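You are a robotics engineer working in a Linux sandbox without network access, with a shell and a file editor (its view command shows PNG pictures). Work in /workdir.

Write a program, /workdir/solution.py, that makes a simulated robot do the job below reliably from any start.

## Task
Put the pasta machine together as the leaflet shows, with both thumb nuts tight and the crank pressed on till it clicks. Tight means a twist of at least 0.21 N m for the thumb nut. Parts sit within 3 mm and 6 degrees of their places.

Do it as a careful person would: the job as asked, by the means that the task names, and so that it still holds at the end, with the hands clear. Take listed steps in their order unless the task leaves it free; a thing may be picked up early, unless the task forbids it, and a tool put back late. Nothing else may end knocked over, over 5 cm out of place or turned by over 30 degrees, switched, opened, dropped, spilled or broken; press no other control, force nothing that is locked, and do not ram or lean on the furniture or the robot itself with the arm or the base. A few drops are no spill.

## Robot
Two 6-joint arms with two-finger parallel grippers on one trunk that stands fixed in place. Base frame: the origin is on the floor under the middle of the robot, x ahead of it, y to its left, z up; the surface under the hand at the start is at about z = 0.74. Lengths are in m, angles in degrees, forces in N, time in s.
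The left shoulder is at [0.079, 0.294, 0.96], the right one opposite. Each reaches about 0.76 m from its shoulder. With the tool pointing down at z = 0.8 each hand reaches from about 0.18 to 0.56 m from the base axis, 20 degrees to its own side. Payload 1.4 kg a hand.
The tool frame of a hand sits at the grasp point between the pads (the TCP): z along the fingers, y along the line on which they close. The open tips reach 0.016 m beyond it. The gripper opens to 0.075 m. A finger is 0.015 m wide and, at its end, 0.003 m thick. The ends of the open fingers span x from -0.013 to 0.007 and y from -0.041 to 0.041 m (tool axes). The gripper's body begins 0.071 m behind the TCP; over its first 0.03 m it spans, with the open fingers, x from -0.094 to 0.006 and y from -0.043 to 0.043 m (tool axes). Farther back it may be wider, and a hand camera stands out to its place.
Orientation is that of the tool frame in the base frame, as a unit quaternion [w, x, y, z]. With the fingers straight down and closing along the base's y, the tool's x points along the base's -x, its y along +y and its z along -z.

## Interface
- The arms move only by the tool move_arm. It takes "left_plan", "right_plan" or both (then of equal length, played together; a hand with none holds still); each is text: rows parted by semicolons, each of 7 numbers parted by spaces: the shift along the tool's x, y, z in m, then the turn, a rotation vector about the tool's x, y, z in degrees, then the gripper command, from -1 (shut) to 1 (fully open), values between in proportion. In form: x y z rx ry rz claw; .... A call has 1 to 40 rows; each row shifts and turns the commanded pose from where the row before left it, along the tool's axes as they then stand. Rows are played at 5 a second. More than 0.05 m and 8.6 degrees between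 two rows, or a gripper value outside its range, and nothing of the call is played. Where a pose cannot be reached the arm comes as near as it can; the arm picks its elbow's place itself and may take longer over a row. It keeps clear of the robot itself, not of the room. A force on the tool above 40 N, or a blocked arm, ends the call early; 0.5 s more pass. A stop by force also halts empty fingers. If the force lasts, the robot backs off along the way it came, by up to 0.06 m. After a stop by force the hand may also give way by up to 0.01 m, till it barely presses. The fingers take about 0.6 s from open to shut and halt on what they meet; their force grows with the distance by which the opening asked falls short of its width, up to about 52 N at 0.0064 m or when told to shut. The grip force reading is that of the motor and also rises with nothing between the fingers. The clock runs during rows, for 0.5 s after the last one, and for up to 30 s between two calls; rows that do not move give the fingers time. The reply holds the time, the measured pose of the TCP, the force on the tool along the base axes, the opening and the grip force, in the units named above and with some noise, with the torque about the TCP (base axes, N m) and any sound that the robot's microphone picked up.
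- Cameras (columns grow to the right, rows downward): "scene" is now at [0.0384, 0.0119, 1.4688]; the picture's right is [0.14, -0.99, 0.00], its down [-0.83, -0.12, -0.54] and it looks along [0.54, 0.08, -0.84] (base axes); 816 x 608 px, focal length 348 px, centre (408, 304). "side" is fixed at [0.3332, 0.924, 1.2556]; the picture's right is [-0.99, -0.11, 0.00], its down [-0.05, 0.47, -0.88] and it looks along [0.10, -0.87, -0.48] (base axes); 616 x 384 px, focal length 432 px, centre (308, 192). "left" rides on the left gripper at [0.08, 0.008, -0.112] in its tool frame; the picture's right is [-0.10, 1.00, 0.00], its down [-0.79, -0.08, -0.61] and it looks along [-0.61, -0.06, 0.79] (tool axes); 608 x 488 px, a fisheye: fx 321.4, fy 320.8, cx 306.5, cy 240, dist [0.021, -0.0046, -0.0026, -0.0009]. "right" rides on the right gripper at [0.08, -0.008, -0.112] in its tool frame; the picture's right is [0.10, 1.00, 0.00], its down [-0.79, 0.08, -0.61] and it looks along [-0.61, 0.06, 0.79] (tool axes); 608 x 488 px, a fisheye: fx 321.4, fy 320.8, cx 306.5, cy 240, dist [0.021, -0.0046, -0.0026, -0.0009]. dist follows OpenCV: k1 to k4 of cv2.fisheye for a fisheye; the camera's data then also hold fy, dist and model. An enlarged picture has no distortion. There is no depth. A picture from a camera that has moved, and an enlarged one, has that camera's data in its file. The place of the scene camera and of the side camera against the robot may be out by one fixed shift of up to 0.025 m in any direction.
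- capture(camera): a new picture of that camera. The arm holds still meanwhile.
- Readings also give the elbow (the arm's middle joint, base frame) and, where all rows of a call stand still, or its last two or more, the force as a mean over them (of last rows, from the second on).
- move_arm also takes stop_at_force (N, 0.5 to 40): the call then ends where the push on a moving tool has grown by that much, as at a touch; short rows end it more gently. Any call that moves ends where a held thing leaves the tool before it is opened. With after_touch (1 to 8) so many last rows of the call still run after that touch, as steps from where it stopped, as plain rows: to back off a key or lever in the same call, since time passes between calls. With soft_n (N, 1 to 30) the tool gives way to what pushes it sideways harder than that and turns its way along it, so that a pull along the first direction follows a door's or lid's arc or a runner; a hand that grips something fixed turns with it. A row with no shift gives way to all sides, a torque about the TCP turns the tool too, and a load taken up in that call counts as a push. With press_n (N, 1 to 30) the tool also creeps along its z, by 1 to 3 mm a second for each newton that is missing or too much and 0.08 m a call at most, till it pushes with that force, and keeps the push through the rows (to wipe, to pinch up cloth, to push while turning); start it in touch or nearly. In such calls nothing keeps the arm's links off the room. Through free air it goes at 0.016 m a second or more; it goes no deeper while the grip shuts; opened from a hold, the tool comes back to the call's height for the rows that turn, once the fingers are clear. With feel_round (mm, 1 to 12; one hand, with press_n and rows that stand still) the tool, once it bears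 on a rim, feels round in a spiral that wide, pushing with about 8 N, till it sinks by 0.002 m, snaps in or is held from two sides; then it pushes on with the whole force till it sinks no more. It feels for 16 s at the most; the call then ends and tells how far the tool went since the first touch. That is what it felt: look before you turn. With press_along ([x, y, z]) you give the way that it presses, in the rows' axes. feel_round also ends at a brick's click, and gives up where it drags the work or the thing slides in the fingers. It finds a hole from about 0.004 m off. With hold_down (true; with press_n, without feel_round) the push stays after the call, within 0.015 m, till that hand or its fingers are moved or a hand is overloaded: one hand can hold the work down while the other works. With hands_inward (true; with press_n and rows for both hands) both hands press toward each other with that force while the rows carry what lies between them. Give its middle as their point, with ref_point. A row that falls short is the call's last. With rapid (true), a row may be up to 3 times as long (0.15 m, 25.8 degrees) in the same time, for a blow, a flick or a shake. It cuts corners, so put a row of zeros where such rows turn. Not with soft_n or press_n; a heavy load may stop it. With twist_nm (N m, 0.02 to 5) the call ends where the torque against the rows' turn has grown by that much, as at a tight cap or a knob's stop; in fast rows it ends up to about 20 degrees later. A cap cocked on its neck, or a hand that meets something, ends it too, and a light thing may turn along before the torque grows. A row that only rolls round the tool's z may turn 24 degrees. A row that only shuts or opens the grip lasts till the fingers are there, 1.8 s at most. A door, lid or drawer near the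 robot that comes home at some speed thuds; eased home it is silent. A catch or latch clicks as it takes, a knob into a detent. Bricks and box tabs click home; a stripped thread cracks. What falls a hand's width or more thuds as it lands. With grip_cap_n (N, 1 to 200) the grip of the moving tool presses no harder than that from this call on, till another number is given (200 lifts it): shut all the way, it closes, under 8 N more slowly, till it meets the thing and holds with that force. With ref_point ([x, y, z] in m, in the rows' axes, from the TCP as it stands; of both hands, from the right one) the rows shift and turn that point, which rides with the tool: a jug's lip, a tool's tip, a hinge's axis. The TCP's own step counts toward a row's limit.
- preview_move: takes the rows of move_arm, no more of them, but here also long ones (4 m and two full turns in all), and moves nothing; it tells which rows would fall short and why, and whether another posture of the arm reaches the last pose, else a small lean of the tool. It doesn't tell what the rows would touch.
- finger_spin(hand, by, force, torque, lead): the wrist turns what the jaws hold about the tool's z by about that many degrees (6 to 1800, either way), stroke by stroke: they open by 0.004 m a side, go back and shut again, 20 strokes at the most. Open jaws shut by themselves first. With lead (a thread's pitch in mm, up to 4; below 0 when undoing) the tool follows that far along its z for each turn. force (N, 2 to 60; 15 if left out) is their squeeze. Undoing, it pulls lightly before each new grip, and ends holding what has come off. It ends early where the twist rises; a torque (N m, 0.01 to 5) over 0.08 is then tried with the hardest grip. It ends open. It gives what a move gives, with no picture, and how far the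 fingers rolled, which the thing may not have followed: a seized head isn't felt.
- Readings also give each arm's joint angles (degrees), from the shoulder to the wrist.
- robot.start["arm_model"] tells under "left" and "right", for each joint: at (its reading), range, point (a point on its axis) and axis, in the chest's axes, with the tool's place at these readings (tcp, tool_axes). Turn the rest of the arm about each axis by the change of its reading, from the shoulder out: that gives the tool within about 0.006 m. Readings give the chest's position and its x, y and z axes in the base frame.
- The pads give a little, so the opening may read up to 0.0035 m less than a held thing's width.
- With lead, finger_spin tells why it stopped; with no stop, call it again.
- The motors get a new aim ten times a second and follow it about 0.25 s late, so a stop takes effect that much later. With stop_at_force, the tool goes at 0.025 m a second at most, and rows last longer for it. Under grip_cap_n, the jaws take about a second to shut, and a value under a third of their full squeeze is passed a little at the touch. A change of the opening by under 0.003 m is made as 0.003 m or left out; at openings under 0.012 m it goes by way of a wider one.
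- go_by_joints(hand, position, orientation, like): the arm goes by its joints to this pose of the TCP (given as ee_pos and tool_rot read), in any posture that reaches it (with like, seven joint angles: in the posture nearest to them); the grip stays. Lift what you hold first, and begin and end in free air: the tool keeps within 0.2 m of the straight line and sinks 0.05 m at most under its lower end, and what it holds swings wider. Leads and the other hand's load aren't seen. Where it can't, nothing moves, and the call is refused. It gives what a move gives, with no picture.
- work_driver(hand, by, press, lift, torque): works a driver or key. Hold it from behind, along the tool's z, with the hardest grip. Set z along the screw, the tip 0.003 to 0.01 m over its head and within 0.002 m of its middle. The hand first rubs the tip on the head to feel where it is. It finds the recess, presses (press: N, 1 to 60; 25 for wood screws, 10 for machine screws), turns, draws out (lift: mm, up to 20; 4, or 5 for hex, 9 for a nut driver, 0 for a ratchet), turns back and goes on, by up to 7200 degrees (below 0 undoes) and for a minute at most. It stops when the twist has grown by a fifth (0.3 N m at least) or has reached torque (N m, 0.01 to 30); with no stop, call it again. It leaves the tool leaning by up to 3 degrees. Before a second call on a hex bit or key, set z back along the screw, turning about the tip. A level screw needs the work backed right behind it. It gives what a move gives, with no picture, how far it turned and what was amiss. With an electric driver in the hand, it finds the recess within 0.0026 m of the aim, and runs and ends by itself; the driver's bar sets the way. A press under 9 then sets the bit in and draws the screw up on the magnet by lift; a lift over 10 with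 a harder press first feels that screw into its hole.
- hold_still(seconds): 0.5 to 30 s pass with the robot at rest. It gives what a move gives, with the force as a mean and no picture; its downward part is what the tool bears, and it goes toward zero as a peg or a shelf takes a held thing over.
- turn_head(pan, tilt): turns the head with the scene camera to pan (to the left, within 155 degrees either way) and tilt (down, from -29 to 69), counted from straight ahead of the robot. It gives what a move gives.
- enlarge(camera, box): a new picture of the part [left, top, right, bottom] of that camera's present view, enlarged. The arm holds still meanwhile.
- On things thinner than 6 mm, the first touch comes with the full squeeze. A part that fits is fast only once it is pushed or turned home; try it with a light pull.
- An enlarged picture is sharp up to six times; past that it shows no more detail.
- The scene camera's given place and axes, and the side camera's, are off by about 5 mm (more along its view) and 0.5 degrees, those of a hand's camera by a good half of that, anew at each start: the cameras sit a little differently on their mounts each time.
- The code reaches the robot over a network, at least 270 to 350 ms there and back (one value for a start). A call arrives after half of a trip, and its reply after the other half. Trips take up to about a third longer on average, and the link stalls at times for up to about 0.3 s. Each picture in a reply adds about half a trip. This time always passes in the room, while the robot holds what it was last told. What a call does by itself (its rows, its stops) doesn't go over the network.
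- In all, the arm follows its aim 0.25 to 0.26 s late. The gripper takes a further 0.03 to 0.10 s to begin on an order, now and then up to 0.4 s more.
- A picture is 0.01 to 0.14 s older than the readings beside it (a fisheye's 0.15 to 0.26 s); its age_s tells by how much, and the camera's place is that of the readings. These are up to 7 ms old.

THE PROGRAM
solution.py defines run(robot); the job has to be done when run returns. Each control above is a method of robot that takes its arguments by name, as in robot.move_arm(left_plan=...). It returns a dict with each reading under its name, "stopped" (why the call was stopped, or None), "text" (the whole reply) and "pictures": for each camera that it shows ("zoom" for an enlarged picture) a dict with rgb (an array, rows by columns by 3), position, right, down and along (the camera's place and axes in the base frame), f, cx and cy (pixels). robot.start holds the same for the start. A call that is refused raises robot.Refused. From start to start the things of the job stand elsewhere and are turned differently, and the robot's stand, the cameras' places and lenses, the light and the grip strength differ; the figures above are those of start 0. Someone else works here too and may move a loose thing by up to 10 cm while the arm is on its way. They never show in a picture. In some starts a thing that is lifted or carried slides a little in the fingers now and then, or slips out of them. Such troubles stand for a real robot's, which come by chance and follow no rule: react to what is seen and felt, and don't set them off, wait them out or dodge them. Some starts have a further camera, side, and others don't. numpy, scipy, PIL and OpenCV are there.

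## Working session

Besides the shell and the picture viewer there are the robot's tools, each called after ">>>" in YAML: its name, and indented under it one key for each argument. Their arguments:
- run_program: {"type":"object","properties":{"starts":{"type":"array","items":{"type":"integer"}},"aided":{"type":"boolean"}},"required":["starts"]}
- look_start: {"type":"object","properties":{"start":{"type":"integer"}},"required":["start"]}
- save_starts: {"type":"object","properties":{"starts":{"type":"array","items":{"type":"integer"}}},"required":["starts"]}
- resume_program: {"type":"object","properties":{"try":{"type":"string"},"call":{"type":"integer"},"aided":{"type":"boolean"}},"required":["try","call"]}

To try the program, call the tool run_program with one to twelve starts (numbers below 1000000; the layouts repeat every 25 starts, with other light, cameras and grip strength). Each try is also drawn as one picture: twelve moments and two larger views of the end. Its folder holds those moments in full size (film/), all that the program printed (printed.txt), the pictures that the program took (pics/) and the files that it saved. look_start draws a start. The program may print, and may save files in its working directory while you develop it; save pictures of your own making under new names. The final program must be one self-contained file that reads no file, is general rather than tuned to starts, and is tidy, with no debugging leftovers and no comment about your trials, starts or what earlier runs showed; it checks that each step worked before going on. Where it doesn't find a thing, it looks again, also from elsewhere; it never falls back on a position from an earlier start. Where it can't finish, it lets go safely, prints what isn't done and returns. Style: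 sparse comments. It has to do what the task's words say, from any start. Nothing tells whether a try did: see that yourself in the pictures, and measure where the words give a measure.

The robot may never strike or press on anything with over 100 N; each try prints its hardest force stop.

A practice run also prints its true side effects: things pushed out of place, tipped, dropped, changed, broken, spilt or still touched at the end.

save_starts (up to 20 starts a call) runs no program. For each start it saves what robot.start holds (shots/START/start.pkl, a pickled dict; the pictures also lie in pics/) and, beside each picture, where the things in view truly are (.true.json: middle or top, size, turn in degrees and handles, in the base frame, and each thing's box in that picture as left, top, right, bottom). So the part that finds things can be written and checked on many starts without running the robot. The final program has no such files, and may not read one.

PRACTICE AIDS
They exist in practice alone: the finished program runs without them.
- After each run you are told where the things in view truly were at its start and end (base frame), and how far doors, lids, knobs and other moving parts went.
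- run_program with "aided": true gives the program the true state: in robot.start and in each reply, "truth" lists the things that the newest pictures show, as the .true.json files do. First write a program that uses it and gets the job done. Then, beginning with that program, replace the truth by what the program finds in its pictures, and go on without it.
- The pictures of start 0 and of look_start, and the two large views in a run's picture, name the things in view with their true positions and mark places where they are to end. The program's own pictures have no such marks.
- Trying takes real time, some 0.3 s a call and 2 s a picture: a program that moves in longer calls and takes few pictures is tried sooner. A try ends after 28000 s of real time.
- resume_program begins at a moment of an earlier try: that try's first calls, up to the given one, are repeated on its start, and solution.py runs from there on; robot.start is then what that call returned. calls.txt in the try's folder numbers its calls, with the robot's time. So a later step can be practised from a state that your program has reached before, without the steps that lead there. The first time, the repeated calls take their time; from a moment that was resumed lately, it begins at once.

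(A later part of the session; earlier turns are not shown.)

```bash
cd /workdir; cat src/00_math.py src/10_shape.py src/15_parts.py
```

```text
"""Assembles the pasta machine: rollers, gears, blocks, keepers, nuts, feed table, guard, crank."""
import copy
import itertools
from collections import namedtuple

import cv2
import numpy as np
from scipy.optimize import least_squares
from scipy.sparse import coo_matrix, csgraph
from scipy.spatial.transform import Rotation

MM = 0.001
X, Y, Z = np.eye(3)
CUBE = np.array(list(itertools.product((-1, 1), repeat=3)))
TABLE_Z = 0.74
MAT_Z = 0.749


# ---------------------------------------------------------------- rigid motions

def unit(v):
    v = np.asarray(v, float)
    return v / (np.linalg.norm(v, axis=-1, keepdims=True) + 1e-12)


def norm(v):
    return float(np.linalg.norm(v))


def expm(w):
    return cv2.Rodrigues(np.asarray(w, float))[0]


def logm(R):
    return Rotation.from_matrix(R[:3, :3]).as_rotvec()


def pose(R=np.eye(3), p=(0, 0, 0)):
    M = np.eye(4)
    M[:3, :3], M[:3, 3] = R[:3, :3], p
    return M


def shift(*p):
    return pose(p=p if len(p) == 3 else p[0])


def turn(axis, degrees, about=np.zeros(3)):
    R = expm(unit(axis) * np.radians(degrees))
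    return pose(R, about - R @ about)


def inv(M):
    return pose(M[:3, :3].T, -M[:3, :3].T @ M[:3, 3])


def apply(M, points):
    return np.asarray(points) @ M[:3, :3].T + M[:3, 3]


def twist(v):
    return pose(expm(v[3:6]), v[:3])


def untwist(M):
    return np.r_[M[:3, 3], logm(M)]


def angle(a, b):
    return float(np.degrees(np.arccos(np.clip(unit(a) @ unit(b), -1, 1))))


def gap(A, B):
    """Distance and angle between two poses."""
    return norm(A[:3, 3] - B[:3, 3]), np.degrees(norm(logm(A[:3, :3].T @ B[:3, :3])))


def swing(a, b):
    """The least rotation that takes direction a to direction b."""
    axis = np.cross(a, b)
    if norm(axis) < 1e-9:
        axis = np.cross(a, [0.3, 0.5, 0.8])
    return turn(axis, angle(a, b))


def blend(A, B, t):
    return pose(A[:3, :3] @ expm(t * logm(A[:3, :3].T @ B[:3, :3])), A[:3, 3] + t * (B[:3, 3] - A[:3, 3]))


def heading(v):
    return float(np.degrees(np.arctan2(v[1], v[0])))


def wrap(degrees):
    return (degrees + 180) % 360 - 180


def ramp(v, low, high):
    return np.clip((v - low) / (high - low), 0, 1)
# ---------------------------------------------------------------- solids

RED, BRASS, BLACK, STEEL, WOOD, CREAM, WHITE, HOLE, MAT, HAND, OTHER = range(11)


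class Box:
    def __init__(self, xs, ys, zs, material, fillet=0.8):
        self.lo, self.hi = np.sort(np.array([xs, ys, zs], float) * MM, axis=1).T
        self.material, self.fillet = material, fillet * MM

    def cast(self, eye, rays):
        a, b = (self.lo - eye) / rays, (self.hi - eye) / rays
        near = np.minimum(a, b)
        t = near.max(1)
        return np.where((t < np.maximum(a, b).min(1)) & (t > 0), t, np.inf), np.eye(3)[near.argmax(1)]

    def distance(self, points):
        d = np.maximum(self.lo - points, points - self.hi)
        return np.linalg.norm(np.maximum(d, 0), axis=1) + np.minimum(d.max(1), 0)

    def edges(self, eye, spacing):
        lo, hi, r = self.lo, self.hi, self.fillet
        for k, (si, sj) in itertools.product(range(3), itertools.product((-1, 1), repeat=2)):
            i, j = (k + 1) % 3, (k + 2) % 3
            p = np.zeros(3)
            p[i], p[j] = (hi if si > 0 else lo)[i], (hi if sj > 0 else lo)[j]
            u, v = si * (eye[i] - p[i]), sj * (eye[j] - p[j])
            length = hi[k] - lo[k] - 2 * r
            if (u < 0 and v < 0) or length < spacing / 2:
                continue
            out = (0.707, 0.707) if u > 0 and v > 0 else np.abs([v, u]) / np.hypot(u, v)
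            p[i] += si * r * (out[0] - 1)
            p[j] += sj * r * (out[1] - 1)
            n = int(np.ceil(length / spacing))
            points = np.tile(p, (n, 1))
            points[:, k] = lo[k] + r + length * (np.arange(n) + 0.5) / n
            yield points, np.tile(np.eye(3)[k], (n, 1))

    def skin(self, spacing):
        axes = [np.linspace(a, b, int((b - a) / spacing) + 2) for a, b in zip(self.lo, self.hi)]
        points = np.stack(np.meshgrid(*axes), -1).reshape(-1, 3)
        return points[self.distance(points) > -1e-7]


class Rod:
    """A cylinder or cone along axis k; centre gives the two other coordinates in cyclic order."""

    def __init__(self, k, centre, span, radius, material, rims=(True, True)):
        self.k, self.i, self.j = k, (k + 1) % 3, (k + 2) % 3
        self.centre, self.span = np.array(centre, float) * MM, np.array(span, float) * MM
        self.radii = np.broadcast_to(radius, 2) * MM
        self.slope = (self.radii[1] - self.radii[0]) / (self.span[1] - self.span[0])
        self.material, self.rims = material, rims
        self.order = [self.i, self.j, k]
        self.back = np.argsort(self.order)
        r = self.radii.max()
        self.lo = np.r_[self.centre - r, self.span[0]][self.back]
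        self.hi = np.r_[self.centre + r, self.span[1]][self.back]

    def local(self, points):
        return points[..., self.order] - np.r_[self.centre, 0]

    def at(self, phi, s):
        r = self.radii[0] + self.slope * (s - self.span[0])
        phi, s, r = np.broadcast_arrays(phi, s, r)
        points = np.stack([self.centre[0] + r * np.cos(phi), self.centre[1] + r * np.sin(phi), s], -1)
        return points[..., self.back]

    def cast(self, eye, rays):
        o, d, m = self.local(eye), rays[:, self.order], self.slope
        r = self.radii[0] + m * (o[2] - self.span[0])
        a = d[:, 0] ** 2 + d[:, 1] ** 2 - (m * d[:, 2]) ** 2
        b = d[:, 0] * o[0] + d[:, 1] * o[1] - r * m * d[:, 2]
        root = b * b - a * (o[0] ** 2 + o[1] ** 2 - r * r)
        t = (-b - np.sqrt(np.maximum(root, 0))) / a
        p = o + t[:, None] * d
        t = np.where((root > 0) & (t > 0) & (p[:, 2] > self.span[0]) & (p[:, 2] < self.span[1]), t, np.inf)
        normal = unit(np.c_[unit(p[:, :2]), np.full(len(t), -m)])
        if not self.span[0] < o[2] < self.span[1]:
            end = int(o[2] > self.span[0])
            cap = (self.span[end] - o[2]) / d[:, 2]
            p = o + cap[:, None] * d
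            on = (cap > 0) & (np.hypot(p[:, 0], p[:, 1]) < self.radii[end])
            t[on], normal[on] = cap[on], Z
        return t, normal[:, self.back]

    def distance(self, points):
        p = self.local(points)
        u = np.hypot(p[:, 0], p[:, 1]) - np.interp(p[:, 2], self.span, self.radii)
        v = np.maximum(self.span[0] - p[:, 2], p[:, 2] - self.span[1])
        return np.hypot(np.maximum(u, 0), np.maximum(v, 0)) + np.minimum(np.maximum(u, v), 0)

    def edges(self, eye, spacing):
        for s, r, drawn in zip(self.span, self.radii, self.rims):
            if drawn:
                phi = np.linspace(0, 2 * np.pi, max(10, int(7 * r / spacing)), endpoint=False)
                yield self.at(phi, s), np.c_[-np.sin(phi), np.cos(phi), 0 * phi][:, self.back]
        o = self.local(eye)
        ratio = (self.radii[0] + self.slope * (o[2] - self.span[0])) / max(np.hypot(o[0], o[1]), 1e-9)
        n = int(round((self.span[1] - self.span[0]) / spacing))
        if abs(ratio) < 1 and n and self.material != HOLE:
            for side in (-1, 1):
                phi = np.arctan2(o[1], o[0]) + side * np.arccos(ratio)
                a, b = self.at(phi, self.span)
                yield a + np.outer((np.arange(n) + 0.5) / n, b - a), np.tile(unit(b - a), (n, 1))

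    def skin(self, spacing):
        phi = np.linspace(0, 2 * np.pi, max(8, 4 * int(1.6 * self.radii.max() / spacing + 1)), endpoint=False)
        s = np.linspace(*self.span, int((self.span[1] - self.span[0]) / spacing) + 2)
        return self.at(phi[:, None], s[None]).reshape(-1, 3)


class Taper:
    """The solid between two rectangles, each given as (xs, ys, z)."""

    def __init__(self, first, second, material):
        self.vertices = np.array([[(xs[i], ys[j], z) for i, j in ((0, 0), (1, 0), (1, 1), (0, 1))]
                                  for xs, ys, z in (first, second)], float) * MM
        a, b = self.vertices
        self.lines = [(ring[i - 1], ring[i]) for ring in (a, b) for i in range(4)] + list(zip(a, b))
        faces = [(a[0], a[1], a[2]), (b[0], b[1], b[2])] + [(a[i - 1], a[i], b[i]) for i in range(4)]
        normals = unit([np.cross(q - p, r - p) for p, q, r in faces])
        offsets = (normals * [p for p, _, _ in faces]).sum(1)
        sign = np.sign(offsets - normals @ self.vertices.mean((0, 1)))
        self.normals, self.offsets = normals * sign[:, None], offsets * sign
        self.lo, self.hi, self.material = self.vertices.min((0, 1)), self.vertices.max((0, 1)), material

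    def cast(self, eye, rays):
        slope = rays @ self.normals.T
        t = (self.offsets - self.normals @ eye) / np.where(slope == 0, 1e-12, slope)
        enter, leave = np.where(slope < 0, t, -np.inf), np.where(slope < 0, np.inf, t).min(1)
        t = enter.max(1)
        return np.where((t < leave) & (t > 0), t, np.inf), self.normals[enter.argmax(1)]

    def distance(self, points):
        return np.maximum((points @ self.normals.T - self.offsets).max(1), Box.distance(self, points))

    def edges(self, eye, spacing):
        for a, b in self.lines:
            n = int(np.ceil(norm(b - a) / spacing))
            yield a + np.outer((np.arange(n) + 0.5) / n, b - a), np.tile(unit(b - a), (n, 1))

    def skin(self, spacing):
        rings = np.linspace(*self.vertices, int((self.hi[2] - self.lo[2]) / spacing) + 2)
        return np.vstack([np.linspace(ring[i - 1], ring[i], int(norm(ring[i] - ring[i - 1]) / spacing) + 1,
                                      endpoint=False) for ring in rings for i in range(4)])


class Moved:
    def __init__(self, solid, offset):
        self.solid, self.offset, self.material = solid, offset, solid.material
        self.lo, self.hi = solid.lo + offset, solid.hi + offset

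    def cast(self, eye, rays):
        return self.solid.cast(eye - self.offset, rays)

    def edges(self, eye, spacing):
        return ((points + self.offset, tangents) for points, tangents in self.solid.edges(eye - self.offset, spacing))


class Shape:
    def __init__(self, solids, roughness=0.0):
        self.solids, self.roughness = solids, roughness * MM
        self.lo, self.hi = np.min([s.lo for s in solids], 0), np.max([s.hi for s in solids], 0)
        self.bound = Box(*np.c_[self.lo, self.hi] / MM + [-0.5, 0.5], OTHER)
        self.corners = np.array(list(itertools.product(*zip(self.lo, self.hi))))
        self.middle, self.size = (self.lo + self.hi) / 2, norm(self.hi - self.lo)
        self.girth, self.skins = np.sort(self.hi - self.lo)[1], {}

    def cast(self, eye, rays):
        """Depth, normal and material where each ray first meets the shape."""
        depth, normal, material = np.full(len(rays), np.inf), np.zeros_like(rays), np.full(len(rays), OTHER)
        rays = np.where(np.abs(rays) < 1e-9, 1e-9, rays)
        inside = self.bound.distance(eye[None])[0] < 0
        index = np.flatnonzero(np.isfinite(self.bound.cast(eye, rays)[0]) | inside)
        rays = rays[index]
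        for solid in self.solids if len(index) else ():
            t, n = solid.cast(eye, rays)
            nearer = t < depth[index]
            hit = index[nearer]
            depth[hit], normal[hit], material[hit] = t[nearer], n[nearer], solid.material
        return depth, normal, material

    def distance(self, points):
        return np.min([s.distance(points) for s in self.solids if s.material != HOLE], 0)

    def edges(self, eye, spacing):
        points, tangents = zip(*(e for s in self.solids for e in s.edges(eye, spacing)))
        return np.vstack(points), np.vstack(tangents)

    def skin(self, spacing=4 * MM):
        if spacing not in self.skins:
            points = np.vstack([s.skin(spacing) for s in self.solids if s.material != HOLE])
            self.skins[spacing] = points[self.distance(points) > -0.3 * MM]
        return self.skins[spacing]
# ---------------------------------------------------------------- the machine's parts (mm)

SIDES = (-1, 1)
PLATES, MID_Y, SLOTS = (-51.2, 81.2), -18.5, (-54.5, 17.5)
PLATE_TOP, STUD_TOP, LOW_AXLE, HIGH_AXLE, THROW = 132.5, 166, 79.8, 110.4, 52.2


def frame_shape():
    solids = [Box((-115, 115), (-93.5, 93.5), (0, 12), RED, 2), Box((-30.3, 60.3), (-90.7, -74.5), (12, 12.2), WHITE, 0)]
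    for x in PLATES:
        xs = (x - 6, x + 6)
        solids += [Box(xs, MID_Y + np.array([-60, 60]), (11, 73.3), RED, 0.6),
                   Rod(2, (x, MID_Y), (PLATE_TOP, STUD_TOP), 3, STEEL)]
        solids += [Box(xs, MID_Y + np.array(ys), (72.3, PLATE_TOP), RED)
                   for ys in ((-60, -42.4), (-29.6, 29.6), (42.4, 60))]
    for s in SIDES:
        post, dowel = (15 + 35 * s, 78), (-104.6, MID_Y + 40 * s)
        solids += [Rod(2, post, (12, 82), 7, STEEL), Rod(2, post, (82, 92), 3.8, STEEL),
                   Rod(2, dowel, (12, 23.3), 4, STEEL, (True, False)), Rod(2, dowel, (23.3, 24.8), (4, 2.5), STEEL)]
    return Shape(solids)


def roller_shape(material, end=90.6, *extra):
    return Shape([Rod(0, (0, 0), (-59, 59), 15.2, material), Rod(0, (0, 0), (-90.6, end), 6, STEEL), *extra])


def bore(k, centre, span, radius):
    return Rod(k, centre, (span[0] - 0.05, span[1] + 0.05), radius, HOLE)


SHAPES = {
    "frame": frame_shape(),
    "grooved roller": roller_shape(BRASS),
    "smooth roller": roller_shape(STEEL),
    "drive roller": roller_shape(STEEL, 81.6, Rod(0, (0, 0), (81.6, 103.5), 5.7, BLACK)),
    "gear": Shape([Rod(0, (0, 0), (-7, 7), 15.7, CREAM), bore(0, (0, 0), (-7, 7), 7.4)], 0.4),
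    "block": Shape([Box((-9.5, 9.5), (-11, 11), (0, 12), BRASS, 0.5),
                    Box((-5.75, 5.75), (-5.9, 5.9), (-16.5, 0), BRASS, 0.5),
                    *(Box((6.6 * s, 9.6 * s), (-11, 11), (-4.8, 0), BRASS, 0.5) for s in SIDES)]),
    "keeper": Shape([Box((-13.5, 13.5), (-52.8, 52.8), (0, 10), BLACK), bore(2, (0, 0), (0, 10), 3.66),
                     *(Box((10.3 * s, 13.5 * s), (-52.8, 52.8), (-4, 0), BLACK, 0.5) for s in SIDES)]),
    "nut": Shape([Rod(2, (0, 0), (4.8, 16.8), 13.6, STEEL), Rod(2, (0, 0), (0, 4.8), 7.7, STEEL, (True, False)),
                  bore(2, (0, 0), (0, 16.8), 3.1)], 0.25),
    "feed table": Shape([Box((-56.1, 56.1), (-24.1, 24.1), (0, 12), WOOD),
                         *(bore(2, (35 * s, 0), (0, 12), 4.4) for s in SIDES)]),
    "guard": Shape([Box((0, 4), (-62.6, 62.6), (0, 121), RED), Box((0, 24.7), (-62.6, 62.6), (117, 121), RED),
                    Box((-22.6, 0), (-62.6, 62.6), (0, 6), RED), Box((0.3, 16.8), (-6.8, 6.8), (121, 143.4), BLACK, 2),
                    *(Box((0, 24.7), (58.6 * s, 62.6 * s), (0, 121), RED) for s in SIDES),
                    *(bore(2, (-12.8, 40 * s), (0, 6), 4.8) for s in SIDES)]),
    "crank": Shape([Rod(0, (0, 0), (0, 20.9), 10.9, STEEL), bore(0, (0, 0), (0, 2), 7.9),
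                    Box((20.9, 25.3), (-11, 11), (-THROW - 2, 2), STEEL, 0.5),
                    Box((20.9, 25.3), (-3, 3), (-THROW - 10, 10), STEEL, 0.5),
                    *(Rod(0, (3 * s, z), (20.9, 25.3), 8, STEEL) for z in (2, -THROW - 2) for s in SIDES),
                    Rod(0, (0, -THROW), (25.3, 30.3), (7.6, 10.7), BLACK, (False, False)),
                    Rod(0, (0, -THROW), (30.3, 64.8), 10.7, BLACK, (False, False)),
                    Rod(0, (0, -THROW), (64.8, 68.8), (10.7, 7.6), BLACK, (False, True))]),
    "mat": Shape([Box((-170, 170), (-135, 135), (0, 9), MAT, 1)], 1),
    "leaflet": Shape([Box((0, 3), (-210, 210), (0, 300), WHITE)], 2),
    "stand": Shape([Box((-80, 162), (-432, 432), (795, 859), OTHER), Rod(2, (0, 0), (600, 795), 75, OTHER)]),
}


class Kind:
    """A sort of part: its colour, the ways it can lie, and the turns that leave it looking the same."""

    def __init__(self, name, colour, rests, axis=Z, order=1, flips=None):
        self.name, self.shape, self.colour, self.rests = name, SHAPES[name], colour, rests
        self.axis, self.round = axis, order > 2
        self.girth = np.sort(self.shape.hi - self.shape.lo)[1 if name != "crank" else 0]
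        self.lift = 4.8 * MM * ("roller" in name) + 8 * MM * (name == "feed table")
        self.turns = [turn(axis, 360 * i / order) for i in range(order)]
        if flips is not None:
            self.turns += [turn(flips, 180) @ S for S in self.turns]
        self.turns = np.array(self.turns)

    def attitudes(self, step):
        """The distinct ways to lie on a table, turned about the vertical by steps."""
        for rest in self.rests:
            up = rest[2, :3]
            alike = sum(angle(S[:3, :3] @ up, up) < 1 for S in self.turns)
            for yaw in np.arange(0, 360 / alike, step):
                yield turn(Z, yaw) @ rest

    def nearest(self, M, like):
        """Of the poses that look the same as M, the one nearest to a given one."""
        options = M @ self.turns
        M = options[np.argmax((options[:, :3, :3] * like[:3, :3]).sum((1, 2)))]
        if self.round:
            M = pose(swing(like[:3, :3] @ self.axis, M[:3, :3] @ self.axis) @ like, M[:3, 3])
        return M


UPRIGHT = np.eye(4)
KINDS = {kind.name: kind for kind in (
    Kind("frame", RED, [UPRIGHT]),
    Kind("leaflet", WHITE, [turn(Y, 29)]),
    Kind("guard", RED, [UPRIGHT, turn(Y, 90), turn(Y, -100)]),
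    Kind("grooved roller", BRASS, [UPRIGHT], X, 24, Z),
    Kind("feed table", WOOD, [UPRIGHT], Z, 2),
    Kind("drive roller", STEEL, [UPRIGHT], X, 24),
    Kind("smooth roller", STEEL, [UPRIGHT], X, 24, Z),
    Kind("keeper", BLACK, [UPRIGHT], Z, 2),
    Kind("crank", STEEL, [turn(X, 90), turn(X, -90)]),
    Kind("block", BRASS, [UPRIGHT, turn(Y, 90), turn(X, 90), turn(X, 180)], Z, 2),
    Kind("gear", CREAM, [UPRIGHT, turn(Y, 90)], X, 24, Z),
    Kind("nut", STEEL, [UPRIGHT, turn(X, 90)], Z, 24),
)}
WEIGHTS = {"guard": 1.0, "grooved roller": 2.0, "feed table": 0.5, "drive roller": 2.0, "smooth roller": 2.0,
           "keeper": 0.5, "crank": 0.5, "block": 0.3, "gear": 0.1, "nut": 0.2}
```

```bash
cd /workdir; cat src/20_vision.py src/25_search.py
```

```text
# ---------------------------------------------------------------- pictures

COLOURED, SHINY = (RED, BRASS, BLACK, STEEL), (BLACK, STEEL)


def likeness(colours, material):
    """How well colours, taken relative to that of the mats, suit a material."""
    red, green, blue = np.moveaxis(np.log(colours + 0.05), -1, 0)
    pink, warm = red + blue - 2 * green, red - blue
    if material == RED:
        return ramp(pink, 0.3, 0.6) * ramp(warm, 0.1, 0.4)
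    if material == BRASS:
        return ramp(-pink, 0.05, 0.3) * ramp(warm, 0.15, 0.4)
    if material == BLACK:
        return ramp(-green, 0.4, 0.9) * ramp(-warm, -0.6, -0.3)
    if material == WOOD:
        return ramp(green, 0.15, 0.45) * ramp(warm, 0.15, 0.35) * ramp(-np.abs(pink + 0.08), -0.3, -0.15)
    if material == CREAM:
        return ramp(-np.abs(warm - 0.22), -0.24, -0.14) * ramp(-np.abs(pink - 0.01), -0.18, -0.1) * ramp(green, -0.5, 0.7)
    if material == MAT:
        return ramp(green - red, -0.16, -0.06) * ramp(-np.abs(blue - green), -0.25, -0.12) * ramp(-np.abs(green), -0.8, -0.4)
    if material == WHITE:
        return ramp(green, 0.15, 0.45) * ramp(-np.abs(warm - 0.1), -0.45, -0.25)
    return ramp(-np.abs(pink - 0.22), -0.2, -0.12) * ramp(-np.abs(warm - 0.03), -0.35, -0.2)


class View:
    """One picture with its lens; pose has the columns right, down, along and position."""

    def __init__(self, picture, white=np.ones(3), glare=False):
        self.image = cv2.GaussianBlur(picture["rgb"].astype(np.float32), (0, 0), 0.7)
        self.focal = np.array([picture["f"], picture.get("fy", picture["f"])])
        self.centre = np.array([picture["cx"], picture["cy"]]) - 0.5
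        self.dist = picture["dist"] if picture.get("model") == "fisheye" else None
        u, _, vt = np.linalg.svd(np.c_[picture["right"], picture["down"], picture["along"]])
        self.pose = pose(u @ vt, picture["position"])
        self.white, self.glare = np.float32(white), glare
        self.noise = 1.5 + 1.5 * float(np.median(np.abs(np.diff(self.image[::4], axis=1)).sum(2)))
        self.cache = {}

    def placed(self, M):
        view = copy.copy(self)
        view.pose = M
        return view

    def halved(self, times):
        if times <= 0:
            return self
        if "half" not in self.cache:
            view = self.cache["half"] = copy.copy(self)
            view.image, view.focal, view.centre = cv2.pyrDown(self.image), self.focal / 2, self.centre / 2
            view.cache = {}
        return self.cache["half"].placed(self.pose).halved(times - 1)

    def cropped(self, pixel, half):
        view = copy.copy(self)
        left, top = np.clip(pixel - half, 0, np.array(self.image.shape[1::-1]) - 32).astype(int)
        right, bottom = np.maximum(pixel + half, 32).astype(int)
        view.image = self.image[top:bottom, left:right].copy()
        view.centre, view.cache = self.centre - (left, top), {}
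        return view

    def scale(self, point):
        return self.focal[0] / max(norm(point - self.pose[:3, 3]), 0.08)

    def bend(self, t):
        return t * np.polyval([*self.dist[::-1], 1], t * t)

    def project(self, points):
        if self.dist is None:
            return points[:, :2] / np.maximum(points[:, 2:], 1e-4) * self.focal + self.centre
        r = np.hypot(points[:, 0], points[:, 1]) + 1e-12
        t = np.minimum(np.arctan2(r, points[:, 2]), 1.4)
        return points[:, :2] * (self.bend(t) / r)[:, None] * self.focal + self.centre

    def pixels(self, points):
        return self.project((np.atleast_2d(points) - self.pose[:3, 3]) @ self.pose[:3, :3])

    def rays(self, pixels):
        p = (np.atleast_2d(pixels) - self.centre) / self.focal
        if self.dist is None:
            return unit(np.c_[p, np.ones(len(p))]) @ self.pose[:3, :3].T
        grid = np.linspace(0, 1.4, 400)
        t = np.interp(np.hypot(p[:, 0], p[:, 1]), self.bend(grid), grid)
        return np.c_[unit(p) * np.sin(t)[:, None], np.cos(t)] @ self.pose[:3, :3].T

    def on_plane(self, pixels, z):
        rays = self.rays(pixels)
        return self.pose[:3, 3] + rays * ((z - self.pose[2, 3]) / np.minimum(rays[:, 2:], -0.01))

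    def shows(self, pixels, margin=3):
        ok = np.all((pixels > margin) & (pixels < np.array(self.image.shape[1::-1]) - 1 - margin), axis=-1)
        return ok & (np.linalg.norm((pixels - self.centre) / self.focal, axis=-1) < (9 if self.dist is None else 1.03))

    def colours(self, pixels):
        maps = pixels.reshape(len(pixels), -1, 2).astype(np.float32)
        found = cv2.remap(self.image, maps, None, cv2.INTER_LINEAR, borderMode=cv2.BORDER_REPLICATE)
        return found.reshape(*pixels.shape[:-1], 3)

    def like(self, material):
        if material not in self.cache:
            self.cache[material] = likeness(self.image / self.white, material)
        return self.cache[material]

    def ridges(self):
        """How much of an edge there is near each pixel, for eight directions of its normal."""
        if "ridges" not in self.cache:
            gx, gy = (cv2.Sobel(self.image, cv2.CV_32F, a, 1 - a, scale=0.25) for a in (1, 0))
            xx, yy, xy = ((a * b).sum(2) for a, b in ((gx, gx), (gy, gy), (gx, gy)))
            layers = []
            for phi in np.arange(8) * np.pi / 4:
                lead = np.maximum((xx - yy) * np.float32(np.cos(phi)) + xy * np.float32(2 * np.sin(phi)), 0)
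                layer = (lead / (xx + yy + 1e-3)) ** 2 * lead / (lead + np.float32((4 * self.noise) ** 2))
                layers.append((layer + cv2.dilate(layer, np.ones((3, 3), np.uint8))) / 2)
            self.cache["ridges"] = np.array(layers)
        return self.cache["ridges"]


def trace(bodies, eye, rays):
    """What rays meet first among bodies, each given as (shape, pose)."""
    depth, normal = np.full(len(rays), np.inf), np.zeros_like(rays)
    material, owner = np.full(len(rays), OTHER), np.full(len(rays), -1)
    for index, (shape, M) in enumerate(bodies):
        t, n, m = shape.cast(apply(inv(M), eye), rays @ M[:3, :3])
        nearer = t < depth
        depth[nearer], normal[nearer], material[nearer], owner[nearer] = t[nearer], n[nearer], m[nearer], index
    return depth, normal, material, owner


Outline = namedtuple("Outline", "points pixels normals materials weights")


def outline(view, shape, M, others=(), step=5):
    """The visible edges of a shape at pose M, with the material on either side of each."""
    eye, scale = view.pose[:3, 3], view.scale(apply(M, shape.middle))
    points, tangents = shape.edges(apply(inv(M), eye), np.clip(step / scale, shape.size / 70, shape.size / 12))
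    seen = apply(M, points)
    pixels = view.pixels(seen)
    along = view.pixels(apply(M, points + 1e-4 * tangents)) - pixels
    length = np.linalg.norm(along, axis=1) / (1e-4 * scale)
    keep = view.shows(pixels) & (length > 0.2)
    points, pixels, distance = points[keep], pixels[keep], np.linalg.norm(seen[keep] - eye, axis=1)
    normals = unit(along[keep] @ [[0, 1], [-1, 0]])
    reach = normals * ((0.6 * MM + shape.size / 300) * view.focal[0] / distance)[:, None]
    found = trace([(shape, M), *others], eye, view.rays(np.vstack([pixels - reach, pixels + reach])))
    depth, normal, material, owner = (a.reshape(2, len(points), *a.shape[1:]) for a in found)
    behind = np.minimum(depth - distance, 1)
    own = (owner == 0) & (np.abs(behind) < 7 * MM)
    contrast = material[0] != material[1]
    crease = (np.abs((normal[0] * normal[1]).sum(1)) < 0.8) | (np.abs(behind[0] - behind[1]) > 7 * MM)
    weights = np.minimum(length[keep], 1) * np.where(contrast, 1, np.where(material[0] == BLACK, 0.15 + 0.25 * view.glare, 0.5))
    keep = own.any(0) & (own | (behind > -2 * MM)).all(0) & (contrast | crease)
    return Outline(points[keep], pixels[keep], normals[keep], material.T[keep], weights[keep])


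# ---------------------------------------------------------------- fitting shapes to pictures

def peaks(profiles):
    a, b, c = profiles[:, :-2], profiles[:, 1:-1], profiles[:, 2:]
    peak = (b > a) & (b >= c)
    return peak, np.where(peak, 0.5 * (a - c) / np.minimum(a - 2 * b + c, -1e-6), 0)


def sides(line):
    """For each telling material, the outline points that border it, and on which side it lies."""
    for material in COLOURED:
        sign = np.diff((line.materials == material).astype(int), axis=1)[:, 0]
        rows = np.flatnonzero(sign * (line.materials.min(1) == material))
        if len(rows):
            yield material, rows, sign[rows]


def edge_candidates(view, line, reach):
    """Offsets along each outline point's normal at which an edge lies, and how well each suits."""
    steps = np.arange(-reach - 3, reach + 4)
    pixels = line.pixels[:, None] + steps[None, :, None] * line.normals[:, None]
    aside = 1.5 * (line.normals @ [[0, -1], [1, 0]])[:, None]
    left, middle, right = (view.colours(pixels + k * aside) for k in (-1, 0, 1))
    colours = (left + middle + right) / 3
    slope = np.linalg.norm(colours[:, 3:-1] - colours[:, 1:-3], axis=2)
    across = np.linalg.norm(right - left, axis=2)[:, 3:-3] / 1.5
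    peak, offsets = peaks(slope)
    power = slope[:, 1:-1] ** 2
    suits = peak * power / (power + (3 * view.noise) ** 2) * (power / (power + across ** 2 + 1e-6)) ** 2
    for material, rows, sign in sides(line):
        like = likeness(colours[rows] / view.white, material)
        rise = sign[:, None] * (like[:, 4:] + like[:, 3:-1] - like[:, 1:-3] - like[:, :-4]) / 2
        peak, finer = peaks(rise)
        rise = rise[:, 1:-1]
        untinted = 0.7 if view.glare and material in SHINY else 0.35
        plain, tinted = suits[rows] * np.clip(untinted + 0.9 * rise, 0.1, 1), 0.7 * peak * np.maximum(rise, 0) ** 2
        tinted *= cv2.dilate(plain, np.ones((1, 5), np.uint8)) < 0.6
        suits[rows], offsets[rows] = np.maximum(plain, tinted), np.where(tinted > plain, finer, offsets[rows])
    return steps[3:-3] + offsets, suits


def nudged(M, middle, step):
    centre, R = apply(M, middle), expm(step[3:])
    return pose(R, centre + step[:3] - R @ centre) @ M


Fit = namedtuple("Fit", "pose support evidence information")


def fit(view, shape, M, spread, others=(), blur=2 * MM, finest=0.2 * MM, anchor=None):
    """Draws a shape onto the picture's edges; spread (3 x mm, 3 x degrees) says how far it may lie from anchor."""
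    anchor = M if anchor is None else anchor
    prior = np.diag((np.array(spread) * ([MM] * 3 + [np.pi / 180] * 3)) ** -2.0)
    scale = view.scale(apply(M, shape.middle))
    finest = max(finest, shape.roughness, 0.9 / scale)
    stages = np.geomspace(max(blur, finest), finest, 2 + int(1.5 * np.log2(max(blur / finest, 1))))
    for width in stages:
        level = max(0, int(np.log2(width * scale / 1.2)))
        small, sigma = view.halved(level), width * scale / 2 ** level
        line = outline(small, shape, M, others)
        if len(line.points) < 8:
            return Fit(M, 0.0, 0.0, prior * 0)
        offsets, suits = edge_candidates(small, line, int(3 * sigma) + 2)
        J = np.stack([((small.pixels(apply(nudged(M, shape.middle, 1e-5 * e), line.points)) - line.pixels)
                       * line.normals).sum(1) / 1e-5 for e in np.eye(6)], 1)
        away = np.r_[apply(M, shape.middle) - apply(anchor, shape.middle), logm(M @ inv(anchor))]
        step = np.zeros(6)
        for _ in range(6):
            shares = suits * np.exp(-0.5 * ((offsets - (J @ step)[:, None]) / sigma) ** 2)
            total = shares.sum(1)
            weights = 0.3 * line.weights * total / (total + 0.15) / sigma ** 2
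            information = J.T @ (J * weights[:, None])
            aims = (shares * offsets).sum(1) / (total + 1e-9)
            step = np.linalg.solve(information + prior, J.T @ (weights * aims) - prior @ away)
        M = nudged(M, shape.middle, step)
    support = float(np.average(shares.max(1), weights=line.weights))
    return Fit(M, support, (support - 0.25) * np.sqrt(line.weights.sum()), information)


def slide(view, shape, M, reach, others=(), grain=None):
    """The best place for a shape within reach of M, by shifts in the picture alone, and its score."""
    centre = apply(M, shape.middle)
    small = view.halved(int(round(np.log2((grain or min(shape.size / 45, shape.girth / 12)) * view.scale(centre)))))
    line = outline(small, shape, M, others, step=2.5)
    if len(line.points) < 8:
        return M, 0.0
    n = int(reach * small.scale(centre)) + 1
    moves = np.mgrid[-n:n + 1, -n:n + 1].reshape(2, -1).T
    moves = moves[np.hypot(*moves.T) <= n]
    height, width = small.image.shape[:2]

    def under(layer, pixels, first=0):
        x, y = np.round(pixels).astype(np.int32).T
        index = (first * height + y) * width + x
        return layer.take(index[None] + (moves[:, 1] * width + moves[:, 0])[:, None], mode="clip")

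    bins = np.round(np.arctan2(line.normals[:, 1], line.normals[:, 0]) * 8 / np.pi).astype(np.int32) % 8
    suits = under(small.ridges(), line.pixels, bins)
    for material, rows, sign in sides(line):
        inward = 1.4 * sign[:, None] * line.normals[rows]
        rise = np.subtract(*(under(small.like(material), line.pixels[rows] + k * inward) for k in (1, -1)))
        suits[:, rows] = np.maximum(suits[:, rows] * np.clip(0.35 + 0.9 * rise, 0.1, 1), 0.8 * rise)
    scores = suits @ line.weights / line.weights.sum()
    ray = small.rays(small.pixels(centre) + moves[scores.argmax()])[0]
    eye = view.pose[:3, 3]
    return shift(eye + ray * norm(centre - eye) - centre) @ M, float(scores.max())


def refine(view, shape, M, spread, others=(), reach=8 * MM, blur=1.5 * MM, enough=0.0):
    """Fits a shape from where it is expected and from nearby; until the support is enough, from more starts."""
    random, scale = np.random.default_rng(1), np.array(spread) * ([MM] * 3 + [np.pi / 180] * 3)

    def worth(found):
        away = np.r_[apply(found.pose, shape.middle) - apply(M, shape.middle), logm(found.pose @ inv(M))]
        return found.evidence - 0.03 * min(norm(away / scale), 7) ** 2

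    starts = (M, slide(view, shape, M, reach, others)[0])
    best = max((fit(view, shape, start, spread, others, blur, anchor=M) for start in starts), key=worth)
    for i in range(36):
        if best.support >= enough:
            break
        start = nudged((M, best.pose)[i % 2], shape.middle, scale * random.normal(size=6))
        start = slide(view, shape, start, reach, others)[0]
        best = max(best, fit(view, shape, start, spread, others, 2 * blur, anchor=M), key=worth)
    return best
# ---------------------------------------------------------------- searching a picture

def covered(view, bodies, margin=0):
    mask = np.zeros(view.image.shape[:2], np.uint8)
    for shape, M in bodies:
        for solid in shape.solids:
            corners = view.pixels(apply(M, list(itertools.product(*zip(solid.lo - margin, solid.hi + margin)))))
            if np.abs(corners).max() < 2e4:
                cv2.fillConvexPoly(mask, cv2.convexHull(np.round(corners).astype(np.int32)), 1)
    return mask


def seeds(view, kind, region, known, count):
    """The pixels within a region of the table that look most like a part of this kind."""
    size = kind.shape.size
    ring = view.pixels(np.c_[region, np.full(len(region), MAT_Z)])
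    scale = view.scale(view.on_plane(np.array(view.image.shape[1::-1]) / 2, MAT_Z)[0])
    level = max(0, int(round(np.log2(size * scale / 45))))
    small, width = view.halved(level), size * scale / 2 ** level
    free = cv2.fillPoly(np.zeros(small.image.shape[:2], np.uint8), [np.int32(ring.clip(-2e4, 2e4) / 2 ** level)], 1)
    free = np.float32(free > covered(small, known, MM))
    like, girth = small.like(kind.colour), kind.girth * width / size
    field = (cv2.GaussianBlur(like * free, (0, 0), girth / 3) - 0.8 * cv2.GaussianBlur(like, (0, 0), girth)) * free
    for _ in range(count):
        _, value, _, peak = cv2.minMaxLoc(field)
        if value < 0.03:
            return
        cv2.circle(field, peak, int(girth) + 1, 0, -1)
        yield np.array(peak) * 2.0 ** level


def lying(kind, R, xy, floor):
    """The pose of a part that lies turned by R with its middle over xy."""
    skin = apply(R, kind.shape.skin() - kind.shape.middle)
    return shift(*xy, floor + kind.lift - skin[:, 2].min()) @ R @ shift(-kind.shape.middle)


def lying_at(view, kind, R, pixel, floor):
    height = apply(lying(kind, R, (0, 0), 0), kind.shape.middle)[2]
    xy = view.on_plane(pixel, MAT_Z + height)[0, :2]
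    return lying(kind, R, view.on_plane(pixel, floor(xy) + height)[0, :2], floor(xy))


def agreement(view, shape, M, others):
    """How well the colours inside a shape's outline suit its materials."""
    points = apply(M, shape.skin(shape.size / 16))
    pixels = view.pixels(points + 0.1 * (apply(M, shape.middle) - points))
    pixels = pixels[view.shows(pixels)]
    _, _, material, owner = trace([(shape, M), *others], view.pose[:3, 3], view.rays(pixels))
    mine = (owner == 0) & (material != HOLE)
    if mine.sum() < 0.35 * len(points):
        return 0.0
    colours, material = view.colours(pixels[mine]) / view.white, material[mine]
    return float(np.mean([max(likeness(colours[material == m], m).mean(), 0.7 * (view.glare and m in SHINY))
                          for m in set(material)]))


def overlaps(shape, M, bodies):
    skin = apply(M, shape.skin())
    return any(np.mean(other.distance(apply(inv(N), skin)) < 0.5 * MM) > 0.15 for other, N in bodies)


def identify(view, kind, pixel, floor, others, tilt=8):
    """The pose that best explains the picture round a pixel, with its merit."""
    shape, trials = kind.shape, []
    view, ray = view.cropped(pixel, 1.1 * shape.size * view.scale(view.on_plane(pixel, MAT_Z)[0]) + 20), view.rays(pixel)
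    pixel = view.pixels(view.pose[:3, 3] + ray)[0]
    near = [(s, M) for s, M in others if norm(view.pixels(apply(M, s.middle))[0] - pixel)
            < 0.6 * (s.size + shape.size) * view.scale(apply(M, s.middle))]
    for R in kind.attitudes(6 if shape.size > 4 * kind.girth else 12):
        M, score = slide(view, shape, lying_at(view, kind, R, pixel, floor), 0.35 * shape.size, near)
        trials.append((score, R, M))
    trials.sort(key=lambda trial: -trial[0])
    trials = trials[:3] + [next(t for t in trials if angle(t[1][2, :3], rest[2, :3]) < 1) for rest in kind.rests]
    best = (0.0, None)
    for _, R, M in {trial[0]: trial for trial in trials}.values():
        M = lying_at(view, kind, R, view.pixels(apply(M, shape.middle))[0], floor)
        found = fit(view, shape, M, (30, 30, 3, tilt, tilt, 15), near, blur=shape.size / 35, finest=shape.size / 300)
        merit = found.support * (0.2 + 0.8 * agreement(view, shape, found.pose, near))
        if merit > best[0] and not overlaps(shape, found.pose, near):
            best = (merit, found.pose)
    return best


def search(view, kind, count, region, floor, known, tilt=8):
    """Poses for parts of a kind, the best first, each with its merit."""
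    found, kept = [], []
    for pixel in seeds(view, kind, region, known, 3 * count + 7):
        sure = [(kind.shape, M) for merit, M in kept if merit > 0.45]
        if len(sure) >= count:
            break
        if trace(sure, view.pose[:3, 3], view.rays(pixel))[3][0] >= 0:
            continue
        found.append(identify(view, kind, pixel, floor, known, tilt))
        kept = []
        for merit, M in sorted((f for f in found if f[0] > 0), key=lambda f: -f[0]):
            if not overlaps(kind.shape, M, [(kind.shape, other) for _, other in kept]):
                kept.append((merit, M))
    return kept


def plan_view(view, centre, half, grain, hidden):
    """Points of a grid on the mats' level, the colour at each, and whether it can be seen."""
    axis = np.arange(-half, half, grain)
    points = np.stack(np.meshgrid(centre[0] + axis, centre[1] + axis, [MAT_Z]), -1)[:, :, 0]
    pixels = view.pixels(points.reshape(-1, 3)).reshape(*points.shape[:2], 2)
    blocked = cv2.remap(covered(view, hidden), pixels.astype(np.float32), None, cv2.INTER_NEAREST)
    return points, view.colours(pixels), view.shows(pixels) & (blocked == 0)


def mat_colour(view, centre, hidden):
    """The mats are the least red stretch of the table."""
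    _, colours, seen = plan_view(view, centre, 0.5, 0.01, hidden)
    colours = colours[seen] + 3
    colours = colours[np.abs(np.log(colours[:, 1] / np.median(colours[:, 1])) - 0.1) < 0.5]
    order = np.argsort(colours[:, 0] * np.maximum(1, colours[:, 2] / colours[:, 1]) ** 3 / colours[:, 1])
    return np.float32(np.median(colours[order[:len(order) // 12]], 0) - 3)


def find_mats(view, centre, hidden):
    grain, shape = 4 * MM, SHAPES["mat"]
    points, colours, seen = plan_view(view, centre, 0.75, grain, hidden)
    like = np.float32(np.where(seen, likeness(colours / view.white, MAT), 0.4))
    offsets = np.stack(np.meshgrid(*[np.arange(-62, 63) * grain] * 2), -1)
    scores = []
    for yaw in range(0, 180, 3):
        out = (np.abs(offsets @ turn(Z, yaw)[:2, :2]) - shape.hi[:2]).max(-1)
        inside, rim, band = out < 0, (out < 0) & (out > -0.016), (out > 0) & (out < 0.016)
        scores.append(cv2.filter2D(like, -1, np.float32(inside / inside.sum() + rim / rim.sum() - 2 * band / band.sum())))
    best, mats = np.max(scores, 0) * (np.linalg.norm(points[..., :2] - centre, axis=-1) < 0.55), []
    for _ in range(2):
        peak = np.unravel_index(best.argmax(), best.shape)
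        M = pose(turn(Z, 3 * np.argmax([s[peak] for s in scores])), (*points[peak][:2], TABLE_Z))
        mats.append((float(best[peak]), fit(view, shape, M, (4, 4, 2, 0.5, 0.5, 2), hidden, blur=4 * MM).pose))
        best[np.linalg.norm(points - points[peak], axis=-1) < 0.3] = 0
    return mats
```

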